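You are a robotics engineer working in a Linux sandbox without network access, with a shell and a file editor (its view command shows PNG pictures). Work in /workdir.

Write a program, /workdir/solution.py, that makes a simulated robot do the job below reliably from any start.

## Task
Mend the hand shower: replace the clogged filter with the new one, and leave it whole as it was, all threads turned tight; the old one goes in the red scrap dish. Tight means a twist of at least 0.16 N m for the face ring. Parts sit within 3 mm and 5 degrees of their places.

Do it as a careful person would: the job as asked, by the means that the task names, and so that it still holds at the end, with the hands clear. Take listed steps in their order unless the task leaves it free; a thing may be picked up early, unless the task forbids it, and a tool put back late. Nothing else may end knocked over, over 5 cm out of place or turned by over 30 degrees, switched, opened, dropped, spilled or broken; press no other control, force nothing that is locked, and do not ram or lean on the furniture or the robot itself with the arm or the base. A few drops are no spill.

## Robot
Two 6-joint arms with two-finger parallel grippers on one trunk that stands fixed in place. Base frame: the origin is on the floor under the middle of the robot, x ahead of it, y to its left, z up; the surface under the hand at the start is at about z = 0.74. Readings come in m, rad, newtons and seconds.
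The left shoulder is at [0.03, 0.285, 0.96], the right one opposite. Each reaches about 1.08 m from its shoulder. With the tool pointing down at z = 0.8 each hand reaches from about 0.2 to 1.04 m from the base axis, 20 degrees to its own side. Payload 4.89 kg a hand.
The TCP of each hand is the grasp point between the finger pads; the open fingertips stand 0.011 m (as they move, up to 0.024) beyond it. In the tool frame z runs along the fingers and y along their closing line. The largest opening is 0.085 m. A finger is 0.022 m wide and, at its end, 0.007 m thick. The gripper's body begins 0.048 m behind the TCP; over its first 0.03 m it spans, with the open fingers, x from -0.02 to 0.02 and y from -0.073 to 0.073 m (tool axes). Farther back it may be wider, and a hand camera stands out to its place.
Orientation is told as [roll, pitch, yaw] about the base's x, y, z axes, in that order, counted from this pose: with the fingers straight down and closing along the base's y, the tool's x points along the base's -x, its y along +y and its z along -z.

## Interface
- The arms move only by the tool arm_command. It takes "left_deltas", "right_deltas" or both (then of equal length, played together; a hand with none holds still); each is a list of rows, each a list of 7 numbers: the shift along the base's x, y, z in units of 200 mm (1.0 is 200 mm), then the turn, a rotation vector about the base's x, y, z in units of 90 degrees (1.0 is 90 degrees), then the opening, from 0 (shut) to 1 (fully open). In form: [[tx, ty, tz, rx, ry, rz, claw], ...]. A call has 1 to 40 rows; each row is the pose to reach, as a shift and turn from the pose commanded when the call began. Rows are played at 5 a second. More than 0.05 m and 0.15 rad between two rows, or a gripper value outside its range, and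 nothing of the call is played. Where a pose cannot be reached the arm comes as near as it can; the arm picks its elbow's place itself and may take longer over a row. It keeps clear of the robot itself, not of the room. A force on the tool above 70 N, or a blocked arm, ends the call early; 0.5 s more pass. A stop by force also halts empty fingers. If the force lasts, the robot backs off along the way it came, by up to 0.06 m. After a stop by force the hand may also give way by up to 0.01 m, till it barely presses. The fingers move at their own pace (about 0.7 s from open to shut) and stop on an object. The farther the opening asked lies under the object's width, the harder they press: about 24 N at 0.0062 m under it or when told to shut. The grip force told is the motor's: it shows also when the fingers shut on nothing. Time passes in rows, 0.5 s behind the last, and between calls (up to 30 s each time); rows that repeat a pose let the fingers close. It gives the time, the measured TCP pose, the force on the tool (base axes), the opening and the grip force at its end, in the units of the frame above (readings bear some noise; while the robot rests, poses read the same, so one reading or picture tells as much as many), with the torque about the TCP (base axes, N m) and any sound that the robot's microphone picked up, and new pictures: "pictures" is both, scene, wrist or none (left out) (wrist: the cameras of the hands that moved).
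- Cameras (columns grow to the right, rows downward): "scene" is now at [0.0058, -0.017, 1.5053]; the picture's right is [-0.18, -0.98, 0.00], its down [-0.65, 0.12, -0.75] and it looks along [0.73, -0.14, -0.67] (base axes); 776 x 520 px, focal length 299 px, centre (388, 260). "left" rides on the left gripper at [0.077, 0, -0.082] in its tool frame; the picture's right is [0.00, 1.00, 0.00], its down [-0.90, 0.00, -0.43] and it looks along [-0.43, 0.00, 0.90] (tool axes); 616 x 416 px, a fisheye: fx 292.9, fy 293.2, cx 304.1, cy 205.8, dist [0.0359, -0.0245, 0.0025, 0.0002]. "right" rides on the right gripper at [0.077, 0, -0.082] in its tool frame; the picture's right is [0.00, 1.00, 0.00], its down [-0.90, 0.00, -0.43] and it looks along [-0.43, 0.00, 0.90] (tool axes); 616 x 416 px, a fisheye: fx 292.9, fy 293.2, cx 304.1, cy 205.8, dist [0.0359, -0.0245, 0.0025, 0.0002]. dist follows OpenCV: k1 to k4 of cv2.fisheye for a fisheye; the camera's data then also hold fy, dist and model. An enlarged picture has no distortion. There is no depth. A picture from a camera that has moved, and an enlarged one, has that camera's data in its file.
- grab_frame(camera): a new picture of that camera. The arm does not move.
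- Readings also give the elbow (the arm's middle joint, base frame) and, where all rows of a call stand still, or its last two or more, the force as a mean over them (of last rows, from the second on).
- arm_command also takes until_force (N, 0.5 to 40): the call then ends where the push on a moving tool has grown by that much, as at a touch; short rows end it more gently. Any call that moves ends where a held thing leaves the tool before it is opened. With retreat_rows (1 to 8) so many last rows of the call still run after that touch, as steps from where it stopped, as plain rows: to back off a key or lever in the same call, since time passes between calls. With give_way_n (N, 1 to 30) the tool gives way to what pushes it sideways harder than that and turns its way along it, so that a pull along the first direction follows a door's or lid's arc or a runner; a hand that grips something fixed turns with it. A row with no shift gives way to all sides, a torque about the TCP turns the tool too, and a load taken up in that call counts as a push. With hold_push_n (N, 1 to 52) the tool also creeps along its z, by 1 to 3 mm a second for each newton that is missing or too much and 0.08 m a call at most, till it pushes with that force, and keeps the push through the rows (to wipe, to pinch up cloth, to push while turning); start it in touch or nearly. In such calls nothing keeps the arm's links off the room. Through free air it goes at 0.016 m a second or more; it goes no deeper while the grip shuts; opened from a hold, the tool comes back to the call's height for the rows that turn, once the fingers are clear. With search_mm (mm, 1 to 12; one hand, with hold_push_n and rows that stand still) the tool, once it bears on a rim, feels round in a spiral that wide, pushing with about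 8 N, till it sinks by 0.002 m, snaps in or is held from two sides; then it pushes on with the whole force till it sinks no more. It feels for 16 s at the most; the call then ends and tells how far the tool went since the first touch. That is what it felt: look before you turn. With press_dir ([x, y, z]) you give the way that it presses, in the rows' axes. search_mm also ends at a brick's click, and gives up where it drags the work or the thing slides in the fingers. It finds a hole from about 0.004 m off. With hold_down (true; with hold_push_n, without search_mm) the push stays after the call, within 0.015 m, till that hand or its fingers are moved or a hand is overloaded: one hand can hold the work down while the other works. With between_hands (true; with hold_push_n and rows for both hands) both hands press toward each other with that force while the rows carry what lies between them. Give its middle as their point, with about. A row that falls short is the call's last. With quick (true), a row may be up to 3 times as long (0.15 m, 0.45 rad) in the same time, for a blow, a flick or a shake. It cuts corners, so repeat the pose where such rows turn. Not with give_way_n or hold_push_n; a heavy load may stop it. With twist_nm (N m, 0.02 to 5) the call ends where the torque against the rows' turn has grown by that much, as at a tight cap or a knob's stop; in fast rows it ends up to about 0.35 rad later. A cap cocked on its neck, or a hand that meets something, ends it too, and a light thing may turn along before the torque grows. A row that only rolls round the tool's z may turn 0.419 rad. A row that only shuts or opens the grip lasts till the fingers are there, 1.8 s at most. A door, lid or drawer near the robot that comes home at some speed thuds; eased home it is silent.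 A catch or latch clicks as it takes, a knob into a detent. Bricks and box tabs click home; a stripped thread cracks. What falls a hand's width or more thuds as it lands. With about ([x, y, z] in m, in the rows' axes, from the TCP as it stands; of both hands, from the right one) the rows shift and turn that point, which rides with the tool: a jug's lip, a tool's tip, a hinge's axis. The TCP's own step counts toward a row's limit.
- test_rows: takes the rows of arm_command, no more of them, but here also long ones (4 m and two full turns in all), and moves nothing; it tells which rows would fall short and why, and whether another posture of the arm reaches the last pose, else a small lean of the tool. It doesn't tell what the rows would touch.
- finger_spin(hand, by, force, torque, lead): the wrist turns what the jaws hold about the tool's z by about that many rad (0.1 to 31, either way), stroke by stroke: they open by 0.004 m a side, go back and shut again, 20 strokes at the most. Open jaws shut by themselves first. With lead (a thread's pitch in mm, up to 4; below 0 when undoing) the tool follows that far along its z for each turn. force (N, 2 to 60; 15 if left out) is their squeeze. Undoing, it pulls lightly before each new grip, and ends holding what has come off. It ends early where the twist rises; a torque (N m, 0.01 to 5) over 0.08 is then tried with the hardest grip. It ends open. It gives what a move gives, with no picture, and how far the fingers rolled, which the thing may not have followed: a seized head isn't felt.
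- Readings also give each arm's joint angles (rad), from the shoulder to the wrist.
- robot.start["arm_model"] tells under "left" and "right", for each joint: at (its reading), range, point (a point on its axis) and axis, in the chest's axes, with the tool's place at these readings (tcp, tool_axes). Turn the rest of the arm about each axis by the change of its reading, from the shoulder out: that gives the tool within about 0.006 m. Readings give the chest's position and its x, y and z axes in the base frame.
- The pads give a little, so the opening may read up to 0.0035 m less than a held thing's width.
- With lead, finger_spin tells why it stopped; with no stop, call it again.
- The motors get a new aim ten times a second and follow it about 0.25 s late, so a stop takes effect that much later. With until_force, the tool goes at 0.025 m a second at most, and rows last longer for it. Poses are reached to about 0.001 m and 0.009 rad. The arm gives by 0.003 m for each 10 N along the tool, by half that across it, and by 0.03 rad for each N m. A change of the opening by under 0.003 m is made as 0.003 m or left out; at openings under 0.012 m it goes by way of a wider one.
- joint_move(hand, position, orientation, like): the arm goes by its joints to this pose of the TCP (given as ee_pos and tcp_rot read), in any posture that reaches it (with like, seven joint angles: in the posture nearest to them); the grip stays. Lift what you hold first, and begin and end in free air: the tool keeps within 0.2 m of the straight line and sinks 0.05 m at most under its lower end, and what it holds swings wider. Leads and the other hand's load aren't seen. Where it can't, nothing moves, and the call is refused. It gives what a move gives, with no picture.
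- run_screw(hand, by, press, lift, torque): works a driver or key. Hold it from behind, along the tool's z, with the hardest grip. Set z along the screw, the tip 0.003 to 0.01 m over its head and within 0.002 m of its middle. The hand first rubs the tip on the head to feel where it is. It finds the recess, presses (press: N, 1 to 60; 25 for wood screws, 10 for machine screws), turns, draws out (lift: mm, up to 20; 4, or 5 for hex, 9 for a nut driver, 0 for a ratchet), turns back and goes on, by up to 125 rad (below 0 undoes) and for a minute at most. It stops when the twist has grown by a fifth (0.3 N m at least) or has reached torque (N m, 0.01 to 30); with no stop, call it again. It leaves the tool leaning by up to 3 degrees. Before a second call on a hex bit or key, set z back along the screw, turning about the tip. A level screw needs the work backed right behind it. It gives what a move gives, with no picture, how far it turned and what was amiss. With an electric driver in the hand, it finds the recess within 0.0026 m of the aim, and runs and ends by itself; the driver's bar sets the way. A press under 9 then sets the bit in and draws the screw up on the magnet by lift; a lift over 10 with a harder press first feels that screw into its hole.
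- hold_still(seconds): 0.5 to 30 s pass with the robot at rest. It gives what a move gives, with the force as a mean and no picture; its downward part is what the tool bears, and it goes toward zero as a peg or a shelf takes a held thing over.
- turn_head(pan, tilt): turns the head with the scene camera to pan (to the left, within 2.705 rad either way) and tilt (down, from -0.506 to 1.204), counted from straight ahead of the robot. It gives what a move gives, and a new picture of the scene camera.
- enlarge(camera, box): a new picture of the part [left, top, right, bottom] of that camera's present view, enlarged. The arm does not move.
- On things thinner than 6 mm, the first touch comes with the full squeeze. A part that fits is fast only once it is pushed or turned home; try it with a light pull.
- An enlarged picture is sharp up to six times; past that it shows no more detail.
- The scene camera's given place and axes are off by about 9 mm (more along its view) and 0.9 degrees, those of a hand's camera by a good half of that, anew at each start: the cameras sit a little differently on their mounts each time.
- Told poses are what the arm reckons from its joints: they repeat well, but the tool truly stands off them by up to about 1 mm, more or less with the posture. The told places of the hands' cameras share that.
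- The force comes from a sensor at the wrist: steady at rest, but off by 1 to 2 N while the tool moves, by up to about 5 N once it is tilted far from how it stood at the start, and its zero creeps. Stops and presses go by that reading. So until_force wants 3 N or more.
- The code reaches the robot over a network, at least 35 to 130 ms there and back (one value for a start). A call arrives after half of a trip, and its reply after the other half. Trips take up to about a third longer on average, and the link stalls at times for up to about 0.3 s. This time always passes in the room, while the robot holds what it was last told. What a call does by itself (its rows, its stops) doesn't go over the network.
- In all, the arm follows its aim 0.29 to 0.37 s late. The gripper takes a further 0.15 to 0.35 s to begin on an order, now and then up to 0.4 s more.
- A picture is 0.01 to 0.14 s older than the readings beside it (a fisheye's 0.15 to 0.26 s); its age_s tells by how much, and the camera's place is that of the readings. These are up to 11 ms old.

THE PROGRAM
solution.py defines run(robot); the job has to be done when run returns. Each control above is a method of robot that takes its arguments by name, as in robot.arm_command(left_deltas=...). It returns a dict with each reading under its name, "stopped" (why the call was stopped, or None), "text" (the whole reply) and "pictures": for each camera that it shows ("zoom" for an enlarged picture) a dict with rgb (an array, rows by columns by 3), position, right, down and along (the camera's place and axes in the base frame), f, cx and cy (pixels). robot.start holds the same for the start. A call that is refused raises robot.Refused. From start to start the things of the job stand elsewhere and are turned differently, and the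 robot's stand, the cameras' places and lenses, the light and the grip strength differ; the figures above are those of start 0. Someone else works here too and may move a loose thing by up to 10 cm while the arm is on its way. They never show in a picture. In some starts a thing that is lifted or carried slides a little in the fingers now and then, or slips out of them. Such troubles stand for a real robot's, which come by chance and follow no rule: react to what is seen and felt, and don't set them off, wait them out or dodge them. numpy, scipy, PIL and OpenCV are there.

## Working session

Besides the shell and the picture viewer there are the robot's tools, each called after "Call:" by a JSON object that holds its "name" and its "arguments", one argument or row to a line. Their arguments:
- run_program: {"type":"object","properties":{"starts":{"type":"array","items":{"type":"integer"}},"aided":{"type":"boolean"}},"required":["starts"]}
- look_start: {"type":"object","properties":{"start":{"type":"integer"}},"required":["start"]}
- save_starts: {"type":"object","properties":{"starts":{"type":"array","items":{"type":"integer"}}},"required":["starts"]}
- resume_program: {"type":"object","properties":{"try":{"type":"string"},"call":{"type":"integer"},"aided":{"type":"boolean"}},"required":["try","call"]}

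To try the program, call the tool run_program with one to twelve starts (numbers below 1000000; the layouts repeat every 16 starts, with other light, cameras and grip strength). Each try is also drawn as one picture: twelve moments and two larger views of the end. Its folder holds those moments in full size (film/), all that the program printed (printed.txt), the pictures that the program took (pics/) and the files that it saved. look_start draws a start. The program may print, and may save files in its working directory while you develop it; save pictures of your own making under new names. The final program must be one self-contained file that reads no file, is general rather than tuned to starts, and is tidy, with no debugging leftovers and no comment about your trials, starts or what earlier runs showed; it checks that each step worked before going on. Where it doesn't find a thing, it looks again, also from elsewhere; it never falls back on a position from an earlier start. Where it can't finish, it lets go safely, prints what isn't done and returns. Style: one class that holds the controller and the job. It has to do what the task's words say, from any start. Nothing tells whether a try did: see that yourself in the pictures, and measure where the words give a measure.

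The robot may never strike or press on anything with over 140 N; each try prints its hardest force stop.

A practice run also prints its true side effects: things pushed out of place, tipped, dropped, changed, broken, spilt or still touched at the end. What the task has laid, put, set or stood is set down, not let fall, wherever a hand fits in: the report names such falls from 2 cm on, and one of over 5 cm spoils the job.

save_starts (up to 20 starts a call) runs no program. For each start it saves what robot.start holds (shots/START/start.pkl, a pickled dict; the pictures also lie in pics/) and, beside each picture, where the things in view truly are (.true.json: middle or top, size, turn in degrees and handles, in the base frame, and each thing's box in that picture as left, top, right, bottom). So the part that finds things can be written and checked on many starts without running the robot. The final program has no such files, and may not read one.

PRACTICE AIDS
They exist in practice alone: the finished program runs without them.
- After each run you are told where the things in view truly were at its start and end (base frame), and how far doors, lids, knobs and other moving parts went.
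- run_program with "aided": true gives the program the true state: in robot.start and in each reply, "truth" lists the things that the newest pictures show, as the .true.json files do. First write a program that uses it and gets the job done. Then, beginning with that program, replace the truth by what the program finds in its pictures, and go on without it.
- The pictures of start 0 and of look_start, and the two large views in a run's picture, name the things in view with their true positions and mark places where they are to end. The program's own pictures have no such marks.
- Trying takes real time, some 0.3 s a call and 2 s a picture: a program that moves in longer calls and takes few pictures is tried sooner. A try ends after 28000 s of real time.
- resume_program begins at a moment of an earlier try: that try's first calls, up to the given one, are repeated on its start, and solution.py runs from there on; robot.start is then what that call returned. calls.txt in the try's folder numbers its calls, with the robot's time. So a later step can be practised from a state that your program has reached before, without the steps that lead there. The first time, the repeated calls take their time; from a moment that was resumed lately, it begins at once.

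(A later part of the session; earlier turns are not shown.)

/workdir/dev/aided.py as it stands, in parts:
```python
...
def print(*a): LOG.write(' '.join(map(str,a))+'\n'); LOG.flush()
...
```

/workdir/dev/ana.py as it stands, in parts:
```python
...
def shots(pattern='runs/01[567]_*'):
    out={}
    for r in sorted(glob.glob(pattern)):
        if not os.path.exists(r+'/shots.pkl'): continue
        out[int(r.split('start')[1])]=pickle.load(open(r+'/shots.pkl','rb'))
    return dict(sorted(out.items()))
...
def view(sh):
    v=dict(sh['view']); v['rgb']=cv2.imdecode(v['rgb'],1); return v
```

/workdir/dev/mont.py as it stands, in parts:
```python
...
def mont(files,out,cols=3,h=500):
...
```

View /workdir/pics/a.png

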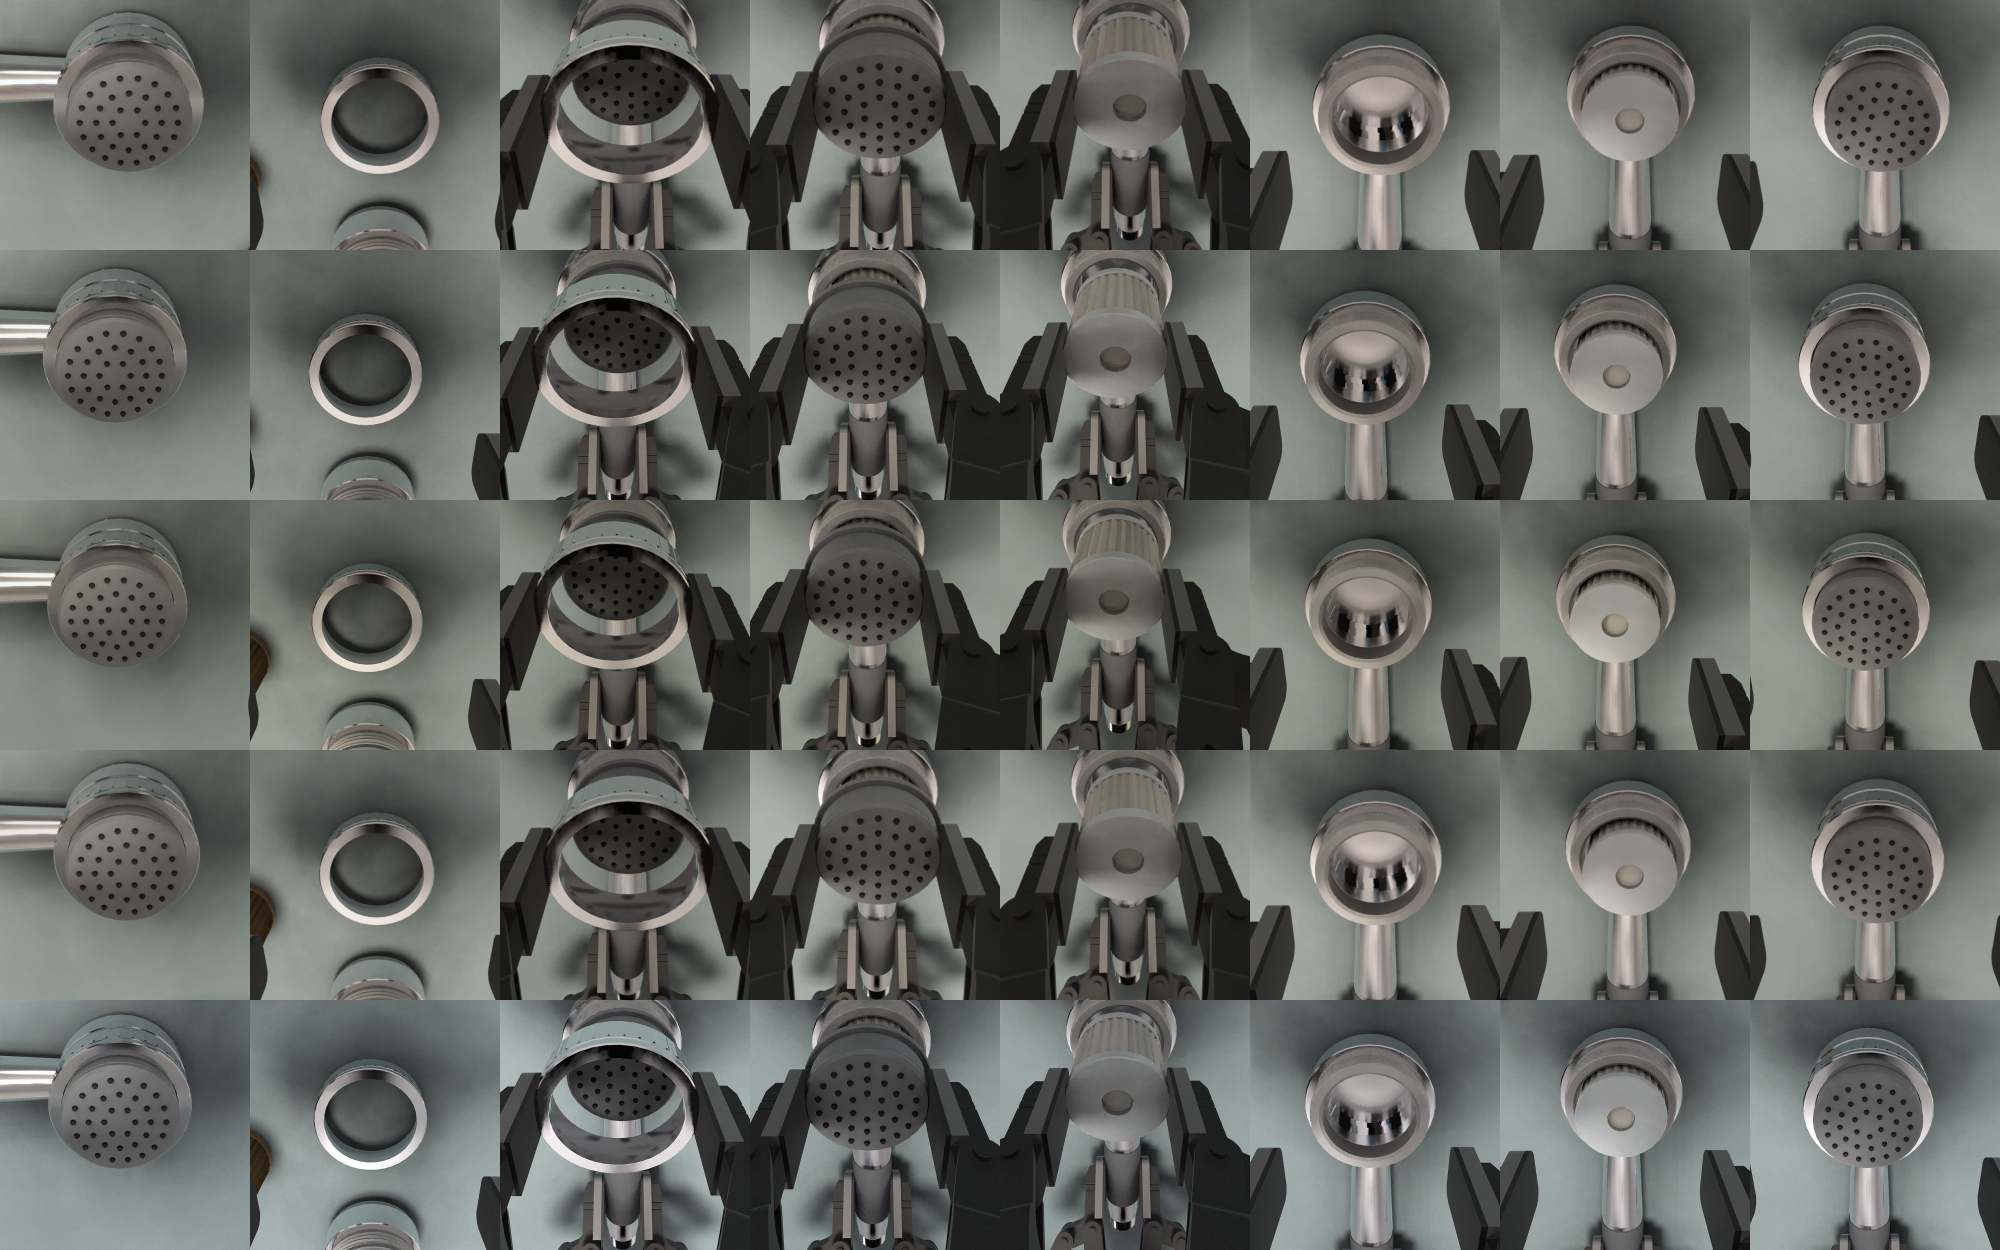

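```bash
cd /workdir && ls && ls dev runs && cat dev/aided.py
```

```text
dev
pics
runs
shots
solution.py
start0
tools_dump.py
dev:
aided.py
ana.py
base.py
e1.py
e10.py
e11.py
e12.py
e13.py
e2.py
e3.py
e4.py
e5.py
e6.py
e7.py
e8.py
e9.py
mont.py
slides.py

runs:
002_start0
003_start12
004_start12
005_start12
006_start12
007_start12
008_start12
009_start12
010_start12
011_start12
012_start12
013_start12
014_start12
015_start1
016_start0
016_start2
016_start3
016_start4
016_start5
016_start6
017_start10
017_start11
017_start12
017_start13
017_start14
017_start15
017_start16
017_start17
017_start18
017_start7
017_start8
017_start9
import numpy as np, pickle
from scipy.spatial.transform import Rotation as Rot
np.set_printoptions(precision=4, suppress=True, linewidth=160)
DOWN = np.diag([-1.0, 1.0, -1.0]); OPEN=0.085; TABLE=0.74
BASE={'left':np.array([0.06,0.42]),'right':np.array([0.06,-0.42])}
def axes(pose): return Rot.from_euler('xyz', pose[3:]).as_matrix() @ DOWN
def project(c, P):
    d = np.asarray(P, float) - c['position']
    x, y, z = d @ c['right'], d @ c['down'], d @ c['along']
    if c.get('model') == 'fisheye':
        r = np.hypot(x, y) + 1e-12; th = np.arctan2(r, z); k = c['dist']
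        td = th*(1+k[0]*th**2+k[1]*th**4+k[2]*th**6+k[3]*th**8)
        return np.stack([c['cx']+c['f']*td*x/r, c['cy']+c['fy']*td*y/r], -1)
    return np.stack([c['cx']+c['f']*x/z, c['cy']+c['f']*y/z], -1)
def tip(g): return np.interp(g,[0,0.024,0.04,0.047,0.059,0.067,0.085],[0.0235,0.0235,0.0222,0.0209,0.0185,0.0166,0.0103])
class Lost(Exception): pass
LOG=open('log.txt','w')
def print(*a): LOG.write(' '.join(map(str,a))+'\n'); LOG.flush()
class Job:
    def __init__(s, robot):
        s.robot=robot; s.now=robot.start; s.T={}; s.shots=[]
        s.aim={h:s.pose(h) for h in BASE}; s.gap={h:OPEN for h in BASE}
        s.mount={}
        for h in BASE:
            c=robot.start['pictures'][h]; R=axes(s.aim[h])
            s.mount[h]=dict(c, position=R.T@(c['position']-s.aim[h][:3]), **{k:R.T@c[k] for k in ('right','down','along')})
        s.note(robot.start)
    def note(s,o):
        if 'left_ee_pos' in o: s.now=o
        for t in o.get('truth') or []:
            if 'centre' in t: s.T[t['name']]=t
        for l in o['text'].split('\n'):
            if not l.startswith(('left_','right_','chest','head','t:','left joints','right joints')) and 'changed by as much' not in l and 'torque grew' not in l and o is not s.robot.start and l.strip() and not o.get('pictures'): print('  !',o.get('t'),l[:200])
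        return o
    def pose(s,h): return np.r_[s.now[h+'_ee_pos'], s.now[h+'_tcp_rot']]
    def force(s,h): return np.array(s.now[h+'_contact_force'])
    def move(s,h,at=None,z=None,yaw=None,pitch=None,roll=None,gap=None,step=0.04,turn=0.14,rest=0,**kw):
        a=s.aim[h]; b=a.copy()
        if at is not None: b[:len(at)]=at
        for i,v in ((2,z),(3,roll),(4,pitch),(5,yaw)):
            if v is not None: b[i]=v
        if gap is not None: s.gap[h]=gap
        n=max(1,int(np.ceil(max(np.linalg.norm(b[:3]-a[:3])/step,np.abs(b[3:]-a[3:]).sum()/turn))))
        path=[a+(b-a)*k/n for k in range(1,n+1)]+[b]*rest
        while path:
            a=s.aim[h]; m=len([q for q in path[:40] if abs(q[5]-a[5])<3.0]); part,path=path[:m],path[m:]
            rows=[[*map(float,(q[:3]-a[:3])/0.2),*map(float,Rot.from_matrix(axes(q)@axes(a).T).as_rotvec()/(np.pi/2)),float(s.gap[h]/OPEN)] for q in part]
            o=s.note(s.robot.arm_command(**{h+'_deltas':rows},**kw)); s.aim[h]=part[-1].copy()
            if o['stopped']:
                q=s.pose(h); q[5]=a[5]+(q[5]-a[5]+np.pi)%(2*np.pi)-np.pi
                if 'line' in o['stopped']:
                    d=b-a; q=a+d*np.clip((q-a)[:3]@d[:3]/max(d[:3]@d[:3],1e-12),0,1)
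                s.aim[h]=q; return o['stopped']
        return None
    def zoom(s,h,P,rad,tag):
        q=s.pose(h); l=axes(q).T@(np.array(P)-q[:3]); c=s.mount[h]; u=project(c,l)
        half=np.clip(c['f']*rad/np.linalg.norm(l-c['position']),40,205)
        x=np.clip(u[0],half,616-half); y=np.clip(u[1],half,416-half)
        o=s.note(s.robot.enlarge(camera=h,box=[int(x-half),int(y-half),int(x+half),int(y+half)]))
        s.keep(o['pictures']['zoom'],tag,h)
    def raw(s,cam,tag):
        o=s.note(s.robot.grab_frame(camera=cam)); s.keep(o['pictures'][cam],tag,cam); return o['pictures'][cam]
    def keep(s,c,tag,h):
        s.shots.append(dict(tag=tag,cam=h,view=c,truth={k:dict(v) for k,v in s.T.items()},pose=s.pose(h) if h in BASE else None,gap=s.now.get(h+'_finger_gap')))
    def top(s,n):
        t=s.T[n]; return np.array([*t['centre'][:2],t['foot_top_z'][1]])
    def tr(s,n): t=s.T[n]; return '%s %s y%s t%s'%(n,t['centre'],t['yaw'],t['tilt'])
    def lean(s,h,p):
        return float(np.arcsin(np.clip((np.linalg.norm(p[:2]-BASE[h])-0.885)/0.2,0,0.7)))
    def grasp(s,h,n,width,depth,yaw,pitch=0.0):
        for k in range(4):
            P=s.top(n); p=P+[0,0,-depth]; p=p-axes([0,0,0,0,pitch,yaw])[:,2]*tip(width)+[0,0,0.011*abs(np.sin(pitch))]
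            s.move(h,z=max(s.aim[h][2],0.83))
            s.move(h,p[:2],z=max(p[2]+0.045,0.83),yaw=yaw,pitch=pitch,roll=0,gap=min(OPEN,width+0.02),rest=2)
            s.raw(h,'wide '+n); s.zoom(h,P,0.06,'hover '+n)
            if np.linalg.norm(s.top(n)-P)>0.004: print('  MOVED',n,P,s.top(n),s.now['t']); continue
            r=s.move(h,p,step=0.01,rest=1,until_force=8)
            s.zoom(h,P,0.04,'around '+n)
            if r or np.linalg.norm(s.top(n)-P)>0.004: print('  LATE',n,r,P,s.top(n)); continue
            s.move(h,gap=0,rest=1); return
        raise Lost(n)
    def held(s,h,n,tag):
        q=s.pose(h); s.zoom(h,q[:3]+axes(q)[:,2]*0.008,0.04,'held '+n)
        print('  ',tag,s.tr(n),'rel',np.round((np.array(s.T[n]['centre'])-q[:3])*1000,1),'gap',s.now[h+'_finger_gap'],'t',s.now['t'])
        if s.now[h+'_finger_gap']<0.01: s.raw(h,'lost '+n); s.raw('scene','lost '+n); print(s.tr(n)); raise Lost(n)
    def put(s,h,n,xy,floor,width):
        s.move(h,xy,rest=1); s.held(h,n,'carried')
        zb=s.T[n]['foot_top_z'][0]; z=s.aim[h][2]-(zb-floor)
        s.move(h,z=z+0.008); s.move(h,z=z-0.008,step=0.002,until_force=4)
        s.move(h,gap=min(OPEN,width+0.016)); s.move(h,z=max(0.83,z+0.04))
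    def carry_shower(s,H2,a2):
        for k in range(3):
            H=s.top('spray plate'); a=np.radians(s.T['hand shower']['yaw']); h=np.array([np.cos(a),np.sin(a),0])
            G=H+0.097*h; G[2]=0.7655
            s.move('right',z=max(s.aim['right'][2],0.88))
            s.move('right',(H+0.05*h)[:2],z=0.88,yaw=a,pitch=0,roll=0,gap=OPEN,rest=2)
            s.raw('right','wide shower'); s.zoom('right',H+0.07*h-[0,0,0.02],0.12,'hover shower')
            if np.linalg.norm(s.top('spray plate')-H)>0.004: print('  MOVED shower',H,s.top('spray plate'),s.now['t']); continue
            s.move('right',G[:2],z=0.81,gap=0.055,rest=1)
            r=s.move('right',G,step=0.01,until_force=8); s.raw('right','around shower')
            if r or np.linalg.norm(s.top('spray plate')-H)>0.004: print('  LATE shower',H,s.top('spray plate'),r); continue
            break
        s.move('right',gap=0,rest=1); s.move('right',z=G[2]+0.03,step=0.01)
        s.move('right',H2[:2]+0.097*np.array([np.cos(a2),np.sin(a2)]),yaw=a2,step=0.025,rest=1)
        s.raw('right','held shower'); print('   carried',s.tr('hand shower'),s.now['right_finger_gap'],s.now['right_grasp_force'])
        s.move('right',z=G[2]+0.008); s.move('right',z=G[2]-0.004,step=0.002,until_force=5)
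        s.move('right',gap=0.055); s.move('right',z=0.82)
        return H,a
    def hold(s,g,th):
        H=s.top('spray plate') if s.head is None else s.head; a=np.radians(s.T['hand shower']['yaw'])
        G=H+g*np.array([np.cos(a),np.sin(a),0]); G[2]=TABLE+0.002+0.0235*np.cos(th)+0.011*np.sin(th)
        s.move('right',gap=0.05); s.move('right',z=max(s.aim['right'][2],G[2]+0.03))
        s.move('right',G[:2],z=G[2]+0.03,yaw=a,pitch=th); r=s.move('right',G,step=0.01,until_force=8)
        s.move('right',gap=0,rest=1); print('   hold',r,s.now['right_finger_gap'],s.pose('right'))
    def run(s):
        L='left'; s.head=None; Y=-np.pi/2
        s.move(L,[0.55,0.32,1.05]); s.move('right',[0.55,-0.5,1.05])
        c=s.note(s.robot.turn_head(pan=-0.1,tilt=0.75))['pictures']['scene']; s.keep(c,'scene','scene')
        for P in ([0.85,0.1,0.76],[0.85,-0.2,0.76]):
            u=project(c,P); s.keep(s.note(s.robot.enlarge(camera='scene',box=[int(u[0]-75),int(u[1]-50),int(u[0]+75),int(u[1]+50)]))['pictures']['zoom'],'scenezoom','scene')
        W=np.array([0.63,-0.05])
        H0,a0=s.carry_shower(W,Y)
        s.hold(0.125,0.8)
        H=s.top('spray plate')
        for dx,dy,z,yaw in ((0,0,0.90,0),(0,0,0.84,-0.0),(0,0.0,0.84,-np.pi),(0.04,0.03,0.87,-2.3),(-0.04,0.03,0.85,-0.8),(0,0,0.84,Y)):
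            s.move(L,H[:2]+[dx,dy],z=z,yaw=yaw,rest=3); s.zoom(L,H,0.045,'calib')
        s.head=H; xy=H[:2]
        z=0.7675+tip(0.059); s.move(L,xy,z=z+0.02,yaw=-3.05,gap=0.075); s.move(L,z=z,step=0.01)
        for k in range(10):
            s.move(L,gap=0); 
            if k==0:
                s.move(L,yaw=-3.0,rest=2); print('   break',s.now['left_wrist_torque'][2],s.now['left_grasp_force'])
            s.move(L,z=z+0.0016,yaw=-0.1,rest=2); z+=0.0012*2.95/np.pi; f0=s.force(L)[2]
            if k>=4:
                s.move(L,z=z+0.003,rest=2); f=s.force(L)[2]; 
                if f>-2 and s.pose(L)[2]>z+0.002: break
                s.move(L,z=z)
            s.move(L,gap=0.07); s.move(L,z=z,yaw=-3.05)
        print('   free after',k+1)
        s.move(L,yaw=Y); s.move(L,z=z+0.028,step=0.005,rest=1); s.held(L,'face ring','lifted')
        s.put(L,'face ring',W+[0.0,0.09],TABLE,0.059)
        s.grasp(L,'spray plate',0.046,0.011,Y); s.move(L,z=s.aim[L][2]+0.022,step=0.005,rest=1); s.held(L,'spray plate','lifted')
        s.put(L,'spray plate',W+[0.0,0.18],TABLE,0.046)
        s.move(L,z=0.86); s.hold(0.072,0.92)
        s.grasp(L,'clogged filter',0.04,0.0105,Y)
        z=s.aim[L][2]; out=[]
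        for k in range(1,16):
            s.move(L,z=z+0.002*k,rest=2); out.append('%.1f:%.1f'%((s.pose(L)[2]-z)*1000,s.force(L)[2]))
            if k>2 and s.force(L)[2]>-2: break
        print('   pull',*out)
        s.move(L,z=z+0.036,step=0.005,rest=1); s.held(L,'clogged filter','lifted'); print('  ',s.tr('hand shower'))
        s.put(L,'clogged filter',W+[-0.08,0.06],TABLE,0.04)
        s.hold(0.125,0.8)
        s.move(L,xy,z=0.83,rest=2); s.zoom(L,[*xy,0.776],0.05,'cup'); s.move(L,yaw=0,rest=2); s.zoom(L,[*xy,0.776],0.05,'cup')
        t=s.T['hand shower']; a=np.radians(t['yaw']); xy=np.array(t['centre'][:2])-0.072*np.array([np.cos(a),np.sin(a)])
        F=s.top('new filter'); d=F[:2]-BASE[L]; 
        s.grasp(L,'new filter',0.04,0.0105,np.arctan2(d[1],d[0]),-s.lean(L,F)); s.move(L,z=s.aim[L][2]+0.015,step=0.005,rest=1); s.held(L,'new filter','lifted')
        if s.aim[L][4]!=0:
            s.put(L,'new filter',W+[0.0,0.28],TABLE,0.04); s.grasp(L,'new filter',0.04,0.0105,Y)
        def seat(n,zb,above,f):
            s.move(L,z=s.aim[L][2]+above+0.006-s.T[n]['foot_top_z'][0]); s.move(L,xy,yaw=Y,rest=2); s.held(L,n,'over')
            z=s.aim[L][2]-(s.T[n]['foot_top_z'][0]-zb)
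            s.move(L,s.aim[L][:2]+xy-np.array(s.T[n]['centre'][:2]),rest=1)
            s.move(L,z=z-0.004,step=0.002,until_force=f); print('   seat',n,'%.1f'%((s.pose(L)[2]-z)*1000)); return z
        z=seat('new filter',0.748,0.776,4); out=[]
        for k in range(16):
            s.move(L,z=s.aim[L][2]-0.003,step=0.001,rest=2); out.append('%.1f:%.1f'%((s.pose(L)[2]-z)*1000,s.force(L)[2]))
            if s.force(L)[2]>40 or (s.force(L)[2]>20 and s.pose(L)[2]<z+0.001): break
        print('   push',*out)
        s.move(L,z=s.pose(L)[2],step=0.002); s.move(L,gap=0.056); s.move(L,z=0.845,rest=2); s.zoom(L,[*xy,0.788],0.05,'seated new filter'); print('  ',s.tr('new filter'))
        s.grasp(L,'spray plate',0.046,0.011,Y); seat('spray plate',0.776,0.789,4); s.move(L,gap=0.062); s.move(L,z=0.845,rest=2); s.zoom(L,[*xy,0.79],0.05,'seated spray plate'); print('  ',s.tr('spray plate'))
        s.grasp(L,'face ring',0.059,0.0135,Y); seat('face ring',0.7735,0.793,4)
        z=s.aim[L][2]; y0=Y; tot=0
        for k in range(10):
            z-=0.0012*(y0+3.05)/np.pi
            r=s.move(L,z=z-0.001,yaw=-3.05,turn=0.1,twist_nm=0.12); tot+=y0-s.aim[L][5]
            if r: break
            y0=-0.1; s.move(L,gap=0.07); s.move(L,xy,z=z,yaw=y0); s.move(L,gap=0)
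        out=[]
        for k in range(25):
            s.move(L,yaw=s.aim[L][5]-0.04,rest=2) if s.aim[L][5]>-3.3 else (s.move(L,gap=0.07),s.move(L,yaw=-1.0),s.move(L,gap=0))
            out.append(s.now['left_wrist_torque'][2])
            if out[-1]>0.42: break
        print('   screwed',round(tot,2),out)
        s.move(L,gap=0.075); s.move(L,z=0.845); s.move(L,yaw=Y,rest=2); s.zoom(L,[*xy,0.79],0.05,'closed'); print('  ',s.tr('face ring'),s.tr('hand shower'))
        s.move(L,[0.55,0.32,1.0])
        s.move('right',gap=0.055); s.move('right',z=0.84)
        s.carry_shower(H0,a0)
        s.move('right',z=0.88)
        s.grasp('right','clogged filter',0.04,0.02,0.3); s.move('right',z=s.aim['right'][2]+0.06,rest=1); s.held('right','clogged filter','lifted')
        D=np.array(s.T['red scrap dish']['centre']); s.move('right',[0.65,-0.4]); s.move('right',D[:2]-[0.1,0],rest=2); s.raw('right','dish'); D2=np.array(s.T['red scrap dish']['centre'])
        if np.linalg.norm(D-D2)>0.004: print('  MOVED dish',D,D2)
        s.put('right','clogged filter',D2[:2]-[0.015,0],0.744,0.04); s.move('right',z=0.9,rest=2); s.raw('right','end')
def run(robot):
    j=Job(robot)
    try: j.run()
    except Lost as e: print('LOST',e)
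    finally:
        import cv2
        for sh in j.shots:
            v=dict(sh['view']); v['rgb']=cv2.imencode('.png',v['rgb'])[1]; sh['view']=v
        pickle.dump(j.shots,open('shots.pkl','wb'))
```

```bash
cd /workdir && cat dev/base.py dev/ana.py dev/mont.py
```

```text
import numpy as np, cv2, json, pickle
from scipy.spatial.transform import Rotation as Rot
np.set_printoptions(precision=4, suppress=True, linewidth=160)
R0 = np.diag([-1.0, 1.0, -1.0])
def tool_rot(rpy): return Rot.from_euler('xyz', rpy).as_matrix() @ R0
def yawR(a, pitch=0.0, roll=0.0):
    return Rot.from_euler('z', a).as_matrix() @ Rot.from_euler('y', pitch).as_matrix() @ Rot.from_euler('x', roll).as_matrix() @ R0
class Dev:
    def __init__(s, robot):
        s.r = robot; s.last = robot.start; s.T = {}
        s.p = {h: np.array(s.last[h+'_ee_pos']) for h in ('left','right')}
        s.R = {h: tool_rot(s.last[h+'_tcp_rot']) for h in ('left','right')}
        s.g = {h: 1.0 if s.last[h+'_finger_gap']>0.083 else 0.0 for h in ('left','right')}
        s.note(robot.start)
    def note(s, o):
        if 'left_ee_pos' in o: s.last = o
        for t in o.get('truth', []) or []:
            if 'centre' in t: s.T[t['name']] = t
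        return o
    def sync(s, h):
        s.p[h] = np.array(s.last[h+'_ee_pos']); s.R[h] = tool_rot(s.last[h+'_tcp_rot'])
    def show(s, h, tag=''):
        o = s.last
        print(tag, h, 't', o['t'], 'p', o[h+'_ee_pos'], 'r', o[h+'_tcp_rot'], 'F', o[h+'_contact_force'], 'T', o[h+'_wrist_torque'], 'gap', o[h+'_finger_gap'], 'gf', o[h+'_grasp_force'], 'stop', o['stopped'], [l for l in o['text'].split('\n') if not l.startswith(('left_','right_','chest','head','t:'))])
    def move(s, h, p=None, R=None, g=None, step=0.04, rstep=0.14, hold=0, **kw):
        p = s.p[h] if p is None else np.array(p, float); R = s.R[h] if R is None else R
        g = s.g[h] if g is None else g
        d = p - s.p[h]; rv = Rot.from_matrix(R @ s.R[h].T).as_rotvec()
        n = max(1, int(np.ceil(max(np.linalg.norm(d)/step, np.linalg.norm(rv)/rstep))))
        n = min(n, 40-hold)
        rows = [list(d*k/n/0.2)+list(rv*k/n/(np.pi/2))+[g] for k in range(1, n+1)]
        rows += [rows[-1]]*hold
        o = s.note(s.r.arm_command(**{h+'_deltas': [[float(x) for x in r] for r in rows]}, **kw))
        s.p[h] = p; s.R[h] = R; s.g[h] = g
        if o['stopped'] or any(k in kw for k in ('hold_push_n','give_way_n')): s.sync(h)
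        return o
    def pic(s, cam, box=None):
        o = s.r.grab_frame(camera=cam) if box is None else s.r.enlarge(camera=cam, box=[int(b) for b in box])
        s.note(o)
        return o['pictures'][cam if box is None else 'zoom']
    def zoom_at(s, cam, P, half, base=None):
        c = base or s.pic(cam); u = project(c, np.array([P]))[0]
        H, W = c['rgb'].shape[:2]; hw = half*W/H
        x = np.clip(u[0], hw, W-hw); y = np.clip(u[1], half, H-half)
        return s.pic(cam, [x-hw, y-half, x+hw, y+half])
    def truth(s, tag=''):
        for n, t in s.T.items():
            if 'wash' in n or 'pyjama' in n: continue
            print(tag, '  ', n, t['centre'], t.get('size'), 'yaw', t.get('yaw'), 'tilt', t.get('tilt'), t.get('foot_top_z'), {k:v for k,v in t.items() if k not in('name','centre','size','yaw','tilt','foot_top_z','box')})
def project(c, P):
    d = np.asarray(P, float) - c['position']
    x, y, z = d @ c['right'], d @ c['down'], d @ c['along']
    if c.get('model') == 'fisheye':
        r = np.hypot(x, y) + 1e-12; th = np.arctan2(r, z); k = c['dist']
        td = th*(1+k[0]*th**2+k[1]*th**4+k[2]*th**6+k[3]*th**8)
        return np.stack([c['cx']+c['f']*td*x/r, c['cy']+c['fy']*td*y/r], -1)
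    return np.stack([c['cx']+c['f']*x/z, c['cy']+c.get('fy', c['f'])*y/z], -1)
def brief(d, h, tag):
    o = d.last
    ex = [l[:150] for l in o['text'].split('\n') if not l.startswith(('left_','right_','chest','head','t:','left joints','right joints'))]
    print(tag, np.round(np.array(o[h+'_ee_pos'])*1000,1), 'yaw %.2f'%o[h+'_tcp_rot'][2], 'F', o[h+'_contact_force'], 'T', o[h+'_wrist_torque'], 'gap', o[h+'_finger_gap'], o[h+'_grasp_force'], *ex)
def tz(d, names=('face ring','spray plate','hand shower','clogged filter','new filter')):
    d.T = {}
    d.pic('left'); d.pic('right')
    print('   ', [(n, d.T[n]['centre'], d.T[n]['yaw'], d.T[n]['tilt']) for n in names if n in d.T])
import sys; sys.path.insert(0,'/workdir/dev')
from base import *
from mont import mont
def load(path):
    c = json.load(open(path.replace('.png','.json')))
    for k in ('position','right','down','along','dist'):
        if k in c: c[k]=np.array(c[k])
    c['rgb']=cv2.imread(path)[:,:,::-1].copy(); return c
def ortho(c, centre, half, res):
    hx,hy=(half,half) if np.isscalar(half) else half
    xs=np.arange(-hx,hx+1e-9,res); ys=np.arange(-hy,hy+1e-9,res)
    P=np.stack(np.broadcast_arrays(centre[0]-xs[:,None],centre[1]-ys[None,:],centre[2]),-1)
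    u=project(c,P).astype(np.float32)
    return cv2.remap(c['rgb'],u[...,0],u[...,1],cv2.INTER_LINEAR)
import glob,re
def shots(pattern='runs/01[567]_*'):
    out={}
    for r in sorted(glob.glob(pattern)):
        if not os.path.exists(r+'/shots.pkl'): continue
        out[int(r.split('start')[1])]=pickle.load(open(r+'/shots.pkl','rb'))
    return dict(sorted(out.items()))
import os
def view(sh):
    v=dict(sh['view']); v['rgb']=cv2.imdecode(v['rgb'],1); return v
import cv2,sys,numpy as np,os
def mont(files,out,cols=3,h=500):
    ims=[]
    for f in files:
        im=cv2.imread(f) if isinstance(f,str) else f
        im=cv2.resize(im,(int(im.shape[1]*h/im.shape[0]),h),interpolation=cv2.INTER_AREA if im.shape[0]>h else cv2.INTER_CUBIC)
        if isinstance(f,str): cv2.putText(im,'/'.join(f.split('/')[-3:]).replace('pics/',''),(3,12),0,0.42,(0,255,255),1)
        ims.append(im)
    w=max(i.shape[1] for i in ims)
    ims=[np.pad(i,((0,0),(0,w-i.shape[1]),(0,0))) for i in ims]
    while len(ims)%cols: ims.append(np.zeros_like(ims[0]))
    cv2.imwrite(out,np.vstack([np.hstack(ims[i:i+cols]) for i in range(0,len(ims),cols)]))
if __name__=='__main__':
    mont(sys.argv[4:],sys.argv[1],int(sys.argv[2]),int(sys.argv[3]))
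```

```bash
cd /workdir && python -c "
import sys; sys.path.insert(0,'dev')
from ana import *
S=shots()
for i,sh in enumerate(S[3]): print(i,sh['tag'],sh['cam'],None if sh['pose'] is None else np.round(sh['pose'],3),sh['gap'], round(sh['view']['f']), sh['view'].get('model'))
print(S[3][0]['truth'])
ims=[view(S[s][0])['rgb'][:,:,::-1] for s in (0,3,7,10)]
mont(ims,'/tmp/m.png',2,520)
"; cat shots/0/pics/*scene.true.json | head -c 2500
```

```text
0 scene scene None None 324 None
1 scenezoom scene None None 1678 None
2 scenezoom scene None None 1678 None
3 wide shower right [ 0.759 -0.064  0.88   0.    -0.002 -1.779] 0.0853 293 fisheye
4 hover shower right [ 0.759 -0.064  0.88   0.    -0.002 -1.779] 0.0853 425 None
5 around shower right [ 0.749 -0.11   0.766  0.    -0.002 -1.779] 0.0553 293 fisheye
6 held shower right [ 0.63  -0.147  0.795  0.     0.    -1.573] 0.0245 293 fisheye
7 calib left [ 0.63  -0.051  0.9    0.     0.     0.   ] 0.0853 1333 None
8 calib left [ 0.63 -0.05  0.84  0.    0.    0.  ] 0.0853 956 None
9 calib left [ 0.63  -0.05   0.84  -0.004 -0.002  3.138] 0.0853 944 None
10 calib left [ 0.67  -0.02   0.87  -0.001 -0.002 -2.3  ] 0.0853 1275 None
11 calib left [ 0.59  -0.02   0.85  -0.002 -0.002 -0.801] 0.0853 1126 None
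12 calib left [ 0.63  -0.05   0.84  -0.002  0.002 -1.569] 0.0853 955 None
13 held face ring left [ 0.63  -0.05   0.822  0.    -0.001 -1.569] 0.0585 772 None
14 held face ring left [ 0.629  0.04   0.822  0.    -0.001 -1.569] 0.0585 772 None
15 wide spray plate left [ 0.63  -0.05   0.848  0.    -0.001 -1.569] 0.0665 293 fisheye
16 hover spray plate left [ 0.63  -0.05   0.848  0.    -0.001 -1.569] 0.0665 720 None
17 around spray plate left [ 0.63  -0.05   0.803  0.    -0.001 -1.569] 0.0665 789 None
18 held spray plate left [ 0.63  -0.05   0.825  0.    -0.001 -1.569] 0.0455 772 None
19 held spray plate left [ 0.63   0.13   0.825  0.    -0.001 -1.569] 0.0455 772 None
20 wide clogged filter left [ 0.629 -0.05   0.845  0.    -0.001 -1.569] 0.0592 293 fisheye
21 hover clogged filter left [ 0.629 -0.05   0.845  0.    -0.001 -1.569] 0.0592 730 None
22 around clogged filter left [ 0.629 -0.05   0.799  0.    -0.001 -1.569] 0.0592 804 None
23 held clogged filter left [ 0.63  -0.05   0.836  0.    -0.001 -1.569] 0.04 772 None
24 held clogged filter left [ 0.54  -0.     0.836  0.    -0.001 -1.569] 0.04 772 None
25 cup left [ 0.63  -0.05   0.83   0.    -0.001 -1.569] 0.0565 886 None
26 cup left [ 0.629 -0.051  0.83   0.002 -0.004  0.002] 0.0565 891 None
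27 wide new filter left [ 0.814  0.128  0.842  0.    -0.003 -0.368] 0.0605 293 fisheye
28 hover new filter left [ 0.814  0.128  0.842  0.    -0.003 -0.368] 0.0605 728 None
29 around new filter left [ 0.814  0.128  0.796  0.    -0.003 -0.368] 0.0605 803 None
30 held new filter left [ 0.814  0.128  0.811  0.    -0.003 -0.368] 0.0395 772 None
31 held new filter left [ 0.631 -0.05   0.833  0.    -0.004 -1.569] 0.0395 772 None
32 seated new filter left [ 0.631 -0.05   0.845  0.002 -0.003 -1.567] 0.056 904 None
33 wide spray plate left [ 0.63   0.131  0.83   0.002 -0.003 -1.567] 0.066 293 fisheye
34 hover spray plate left [ 0.63   0.131  0.83   0.002 -0.003 -1.567] 0.066 822 None
35 around spray plate left [ 0.63   0.13   0.768  0.002 -0.003 -1.567] 0.066 798 None
36 held spray plate left [ 0.63  -0.05   0.823  0.002 -0.003 -1.567] 0.0455 772 None
37 seated spray plate left [ 0.631 -0.05   0.845  0.002 -0.003 -1.567] 0.062 893 None
38 wide face ring left [ 0.63   0.04   0.83   0.002 -0.003 -1.567] 0.0793 293 fisheye
39 hover face ring left [ 0.63   0.04   0.83   0.002 -0.003 -1.567] 0.0793 819 None
40 around face ring left [ 0.63   0.039  0.762  0.002 -0.003 -1.567] 0.0793 744 None
41 held face ring left [ 0.63  -0.051  0.821  0.002 -0.003 -1.567] 0.058 772 None
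42 closed left [ 0.63  -0.05   0.845  0.007 -0.003 -1.564] 0.0747 898 None
43 wide shower right [ 0.632 -0.101  0.88  -0.003  0.001 -1.581] 0.0848 293 fisheye
44 hover shower right [ 0.632 -0.101  0.88  -0.003  0.001 -1.581] 0.0848 423 None
45 around shower right [ 0.631 -0.148  0.765 -0.003  0.001 -1.581] 0.0548 293 fisheye
46 held shower right [ 0.749 -0.111  0.795 -0.005  0.002 -1.785] 0.0245 293 fisheye
47 wide clogged filter right [ 0.54  -0.001  0.83  -0.002 -0.005  0.293] 0.0605 293 fisheye
48 hover clogged filter right [ 0.54  -0.001  0.83  -0.002 -0.005  0.293] 0.0605 687 None
49 around clogged filter right [ 0.54  -0.001  0.781 -0.001 -0.005  0.291] 0.0605 715 None
50 held clogged filter right [ 0.541 -0.001  0.842 -0.001 -0.005  0.291] 0.0395 772 None
51 dish right [ 0.783 -0.356  0.841  0.    -0.005  0.291] 0.0395 293 fisheye
52 held clogged filter right [ 0.867 -0.356  0.842 -0.001 -0.003  0.291] 0.0395 772 None
53 end right [ 0.867 -0.356  0.9   -0.001 -0.003  0.291] 0.0565 293 fisheye
{'hand shower': {'name': 'hand shower', 'centre': [0.754, -0.085, 0.758], 'size': [0.204, 0.058, 0.036], 'yaw': -102.0, 'tilt': 0, 'foot_top_z': [0.74, 0.776]}, 'new filter': {'name': 'new filter', 'centre': [0.814, 0.128, 0.765], 'size': [0.04, 0.04, 0.04], 'yaw': -104.0, 'tilt': 0, 'foot_top_z': [0.745, 0.785]}, 'spray plate': {'name': 'spray plate', 'centre': [0.769, -0.015, 0.784], 'size': [0.052, 0.051, 0.017], 'yaw': -102.0, 'tilt': 0, 'foot_top_z': [0.776, 0.793]}, 'face ring': {'name': 'face ring', 'centre': [0.769, -0.015, 0.775], 'size': [0.059, 0.059, 0.017], 'yaw': -102.0, 'tilt': 0, 'foot_top_z': [0.766, 0.783]}, 'red scrap dish': {'name': 'red scrap dish', 'centre': [0.882, -0.355, 0.752], 'size': [0.13, 0.13, 0.025], 'yaw': -107.0, 'tilt': 0, 'foot_top_z': [0.74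, 0.765]}, 'spares tray': {'name': 'spares tray', 'centre': [0.849, 0.193, 0.745], 'size': [0.2, 0.2, 0.011], 'yaw': -88.0, 'tilt': 0, 'foot_top_z': [0.74, 0.751]}}
{"time_s": 0.0, "things": [{"name": "hand shower", "centre": [0.795, -0.127, 0.758], "size": [0.204, 0.058, 0.036], "yaw": -48.0, "tilt": 0, "foot_top_z": [0.74, 0.776], "box": [360, 246, 399, 281]}, {"name": "new filter", "centre": [0.878, 0.06, 0.765], "size": [0.04, 0.04, 0.04], "yaw": 132.0, "tilt": 0, "foot_top_z": [0.745, 0.785], "box": [322, 244, 334, 259]}, {"name": "spray plate", "centre": [0.746, -0.074, 0.784], "size": [0.052, 0.051, 0.017], "yaw": -48.0, "tilt": 0, "foot_top_z": [0.776, 0.793], "box": [361, 261, 375, 272]}, {"name": "face ring", "centre": [0.746, -0.074, 0.775], "size": [0.059, 0.059, 0.017], "yaw": -48.0, "tilt": 0, "foot_top_z": [0.766, 0.783], "box": [359, 264, 377, 277]}, {"name": "red scrap dish", "top": [0.881, -0.427, 0.744], "size": [0.116, 0.116], "yaw": -81.0}, {"name": "spares tray", "centre": [0.842, 0.127, 0.745], "size": [0.2, 0.2, 0.011], "yaw": -89.0, "tilt": 0, "foot_top_z": [0.74, 0.751], "box": [281, 243, 340, 288]}, {"name": "red scrap dish", "centre": [0.881, -0.427, 0.752], "size": [0.13, 0.13, 0.025], "yaw": -81.0, "tilt": 0, "foot_top_z": [0.74, 0.765], "box": [431, 225, 473, 253]}]}
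```

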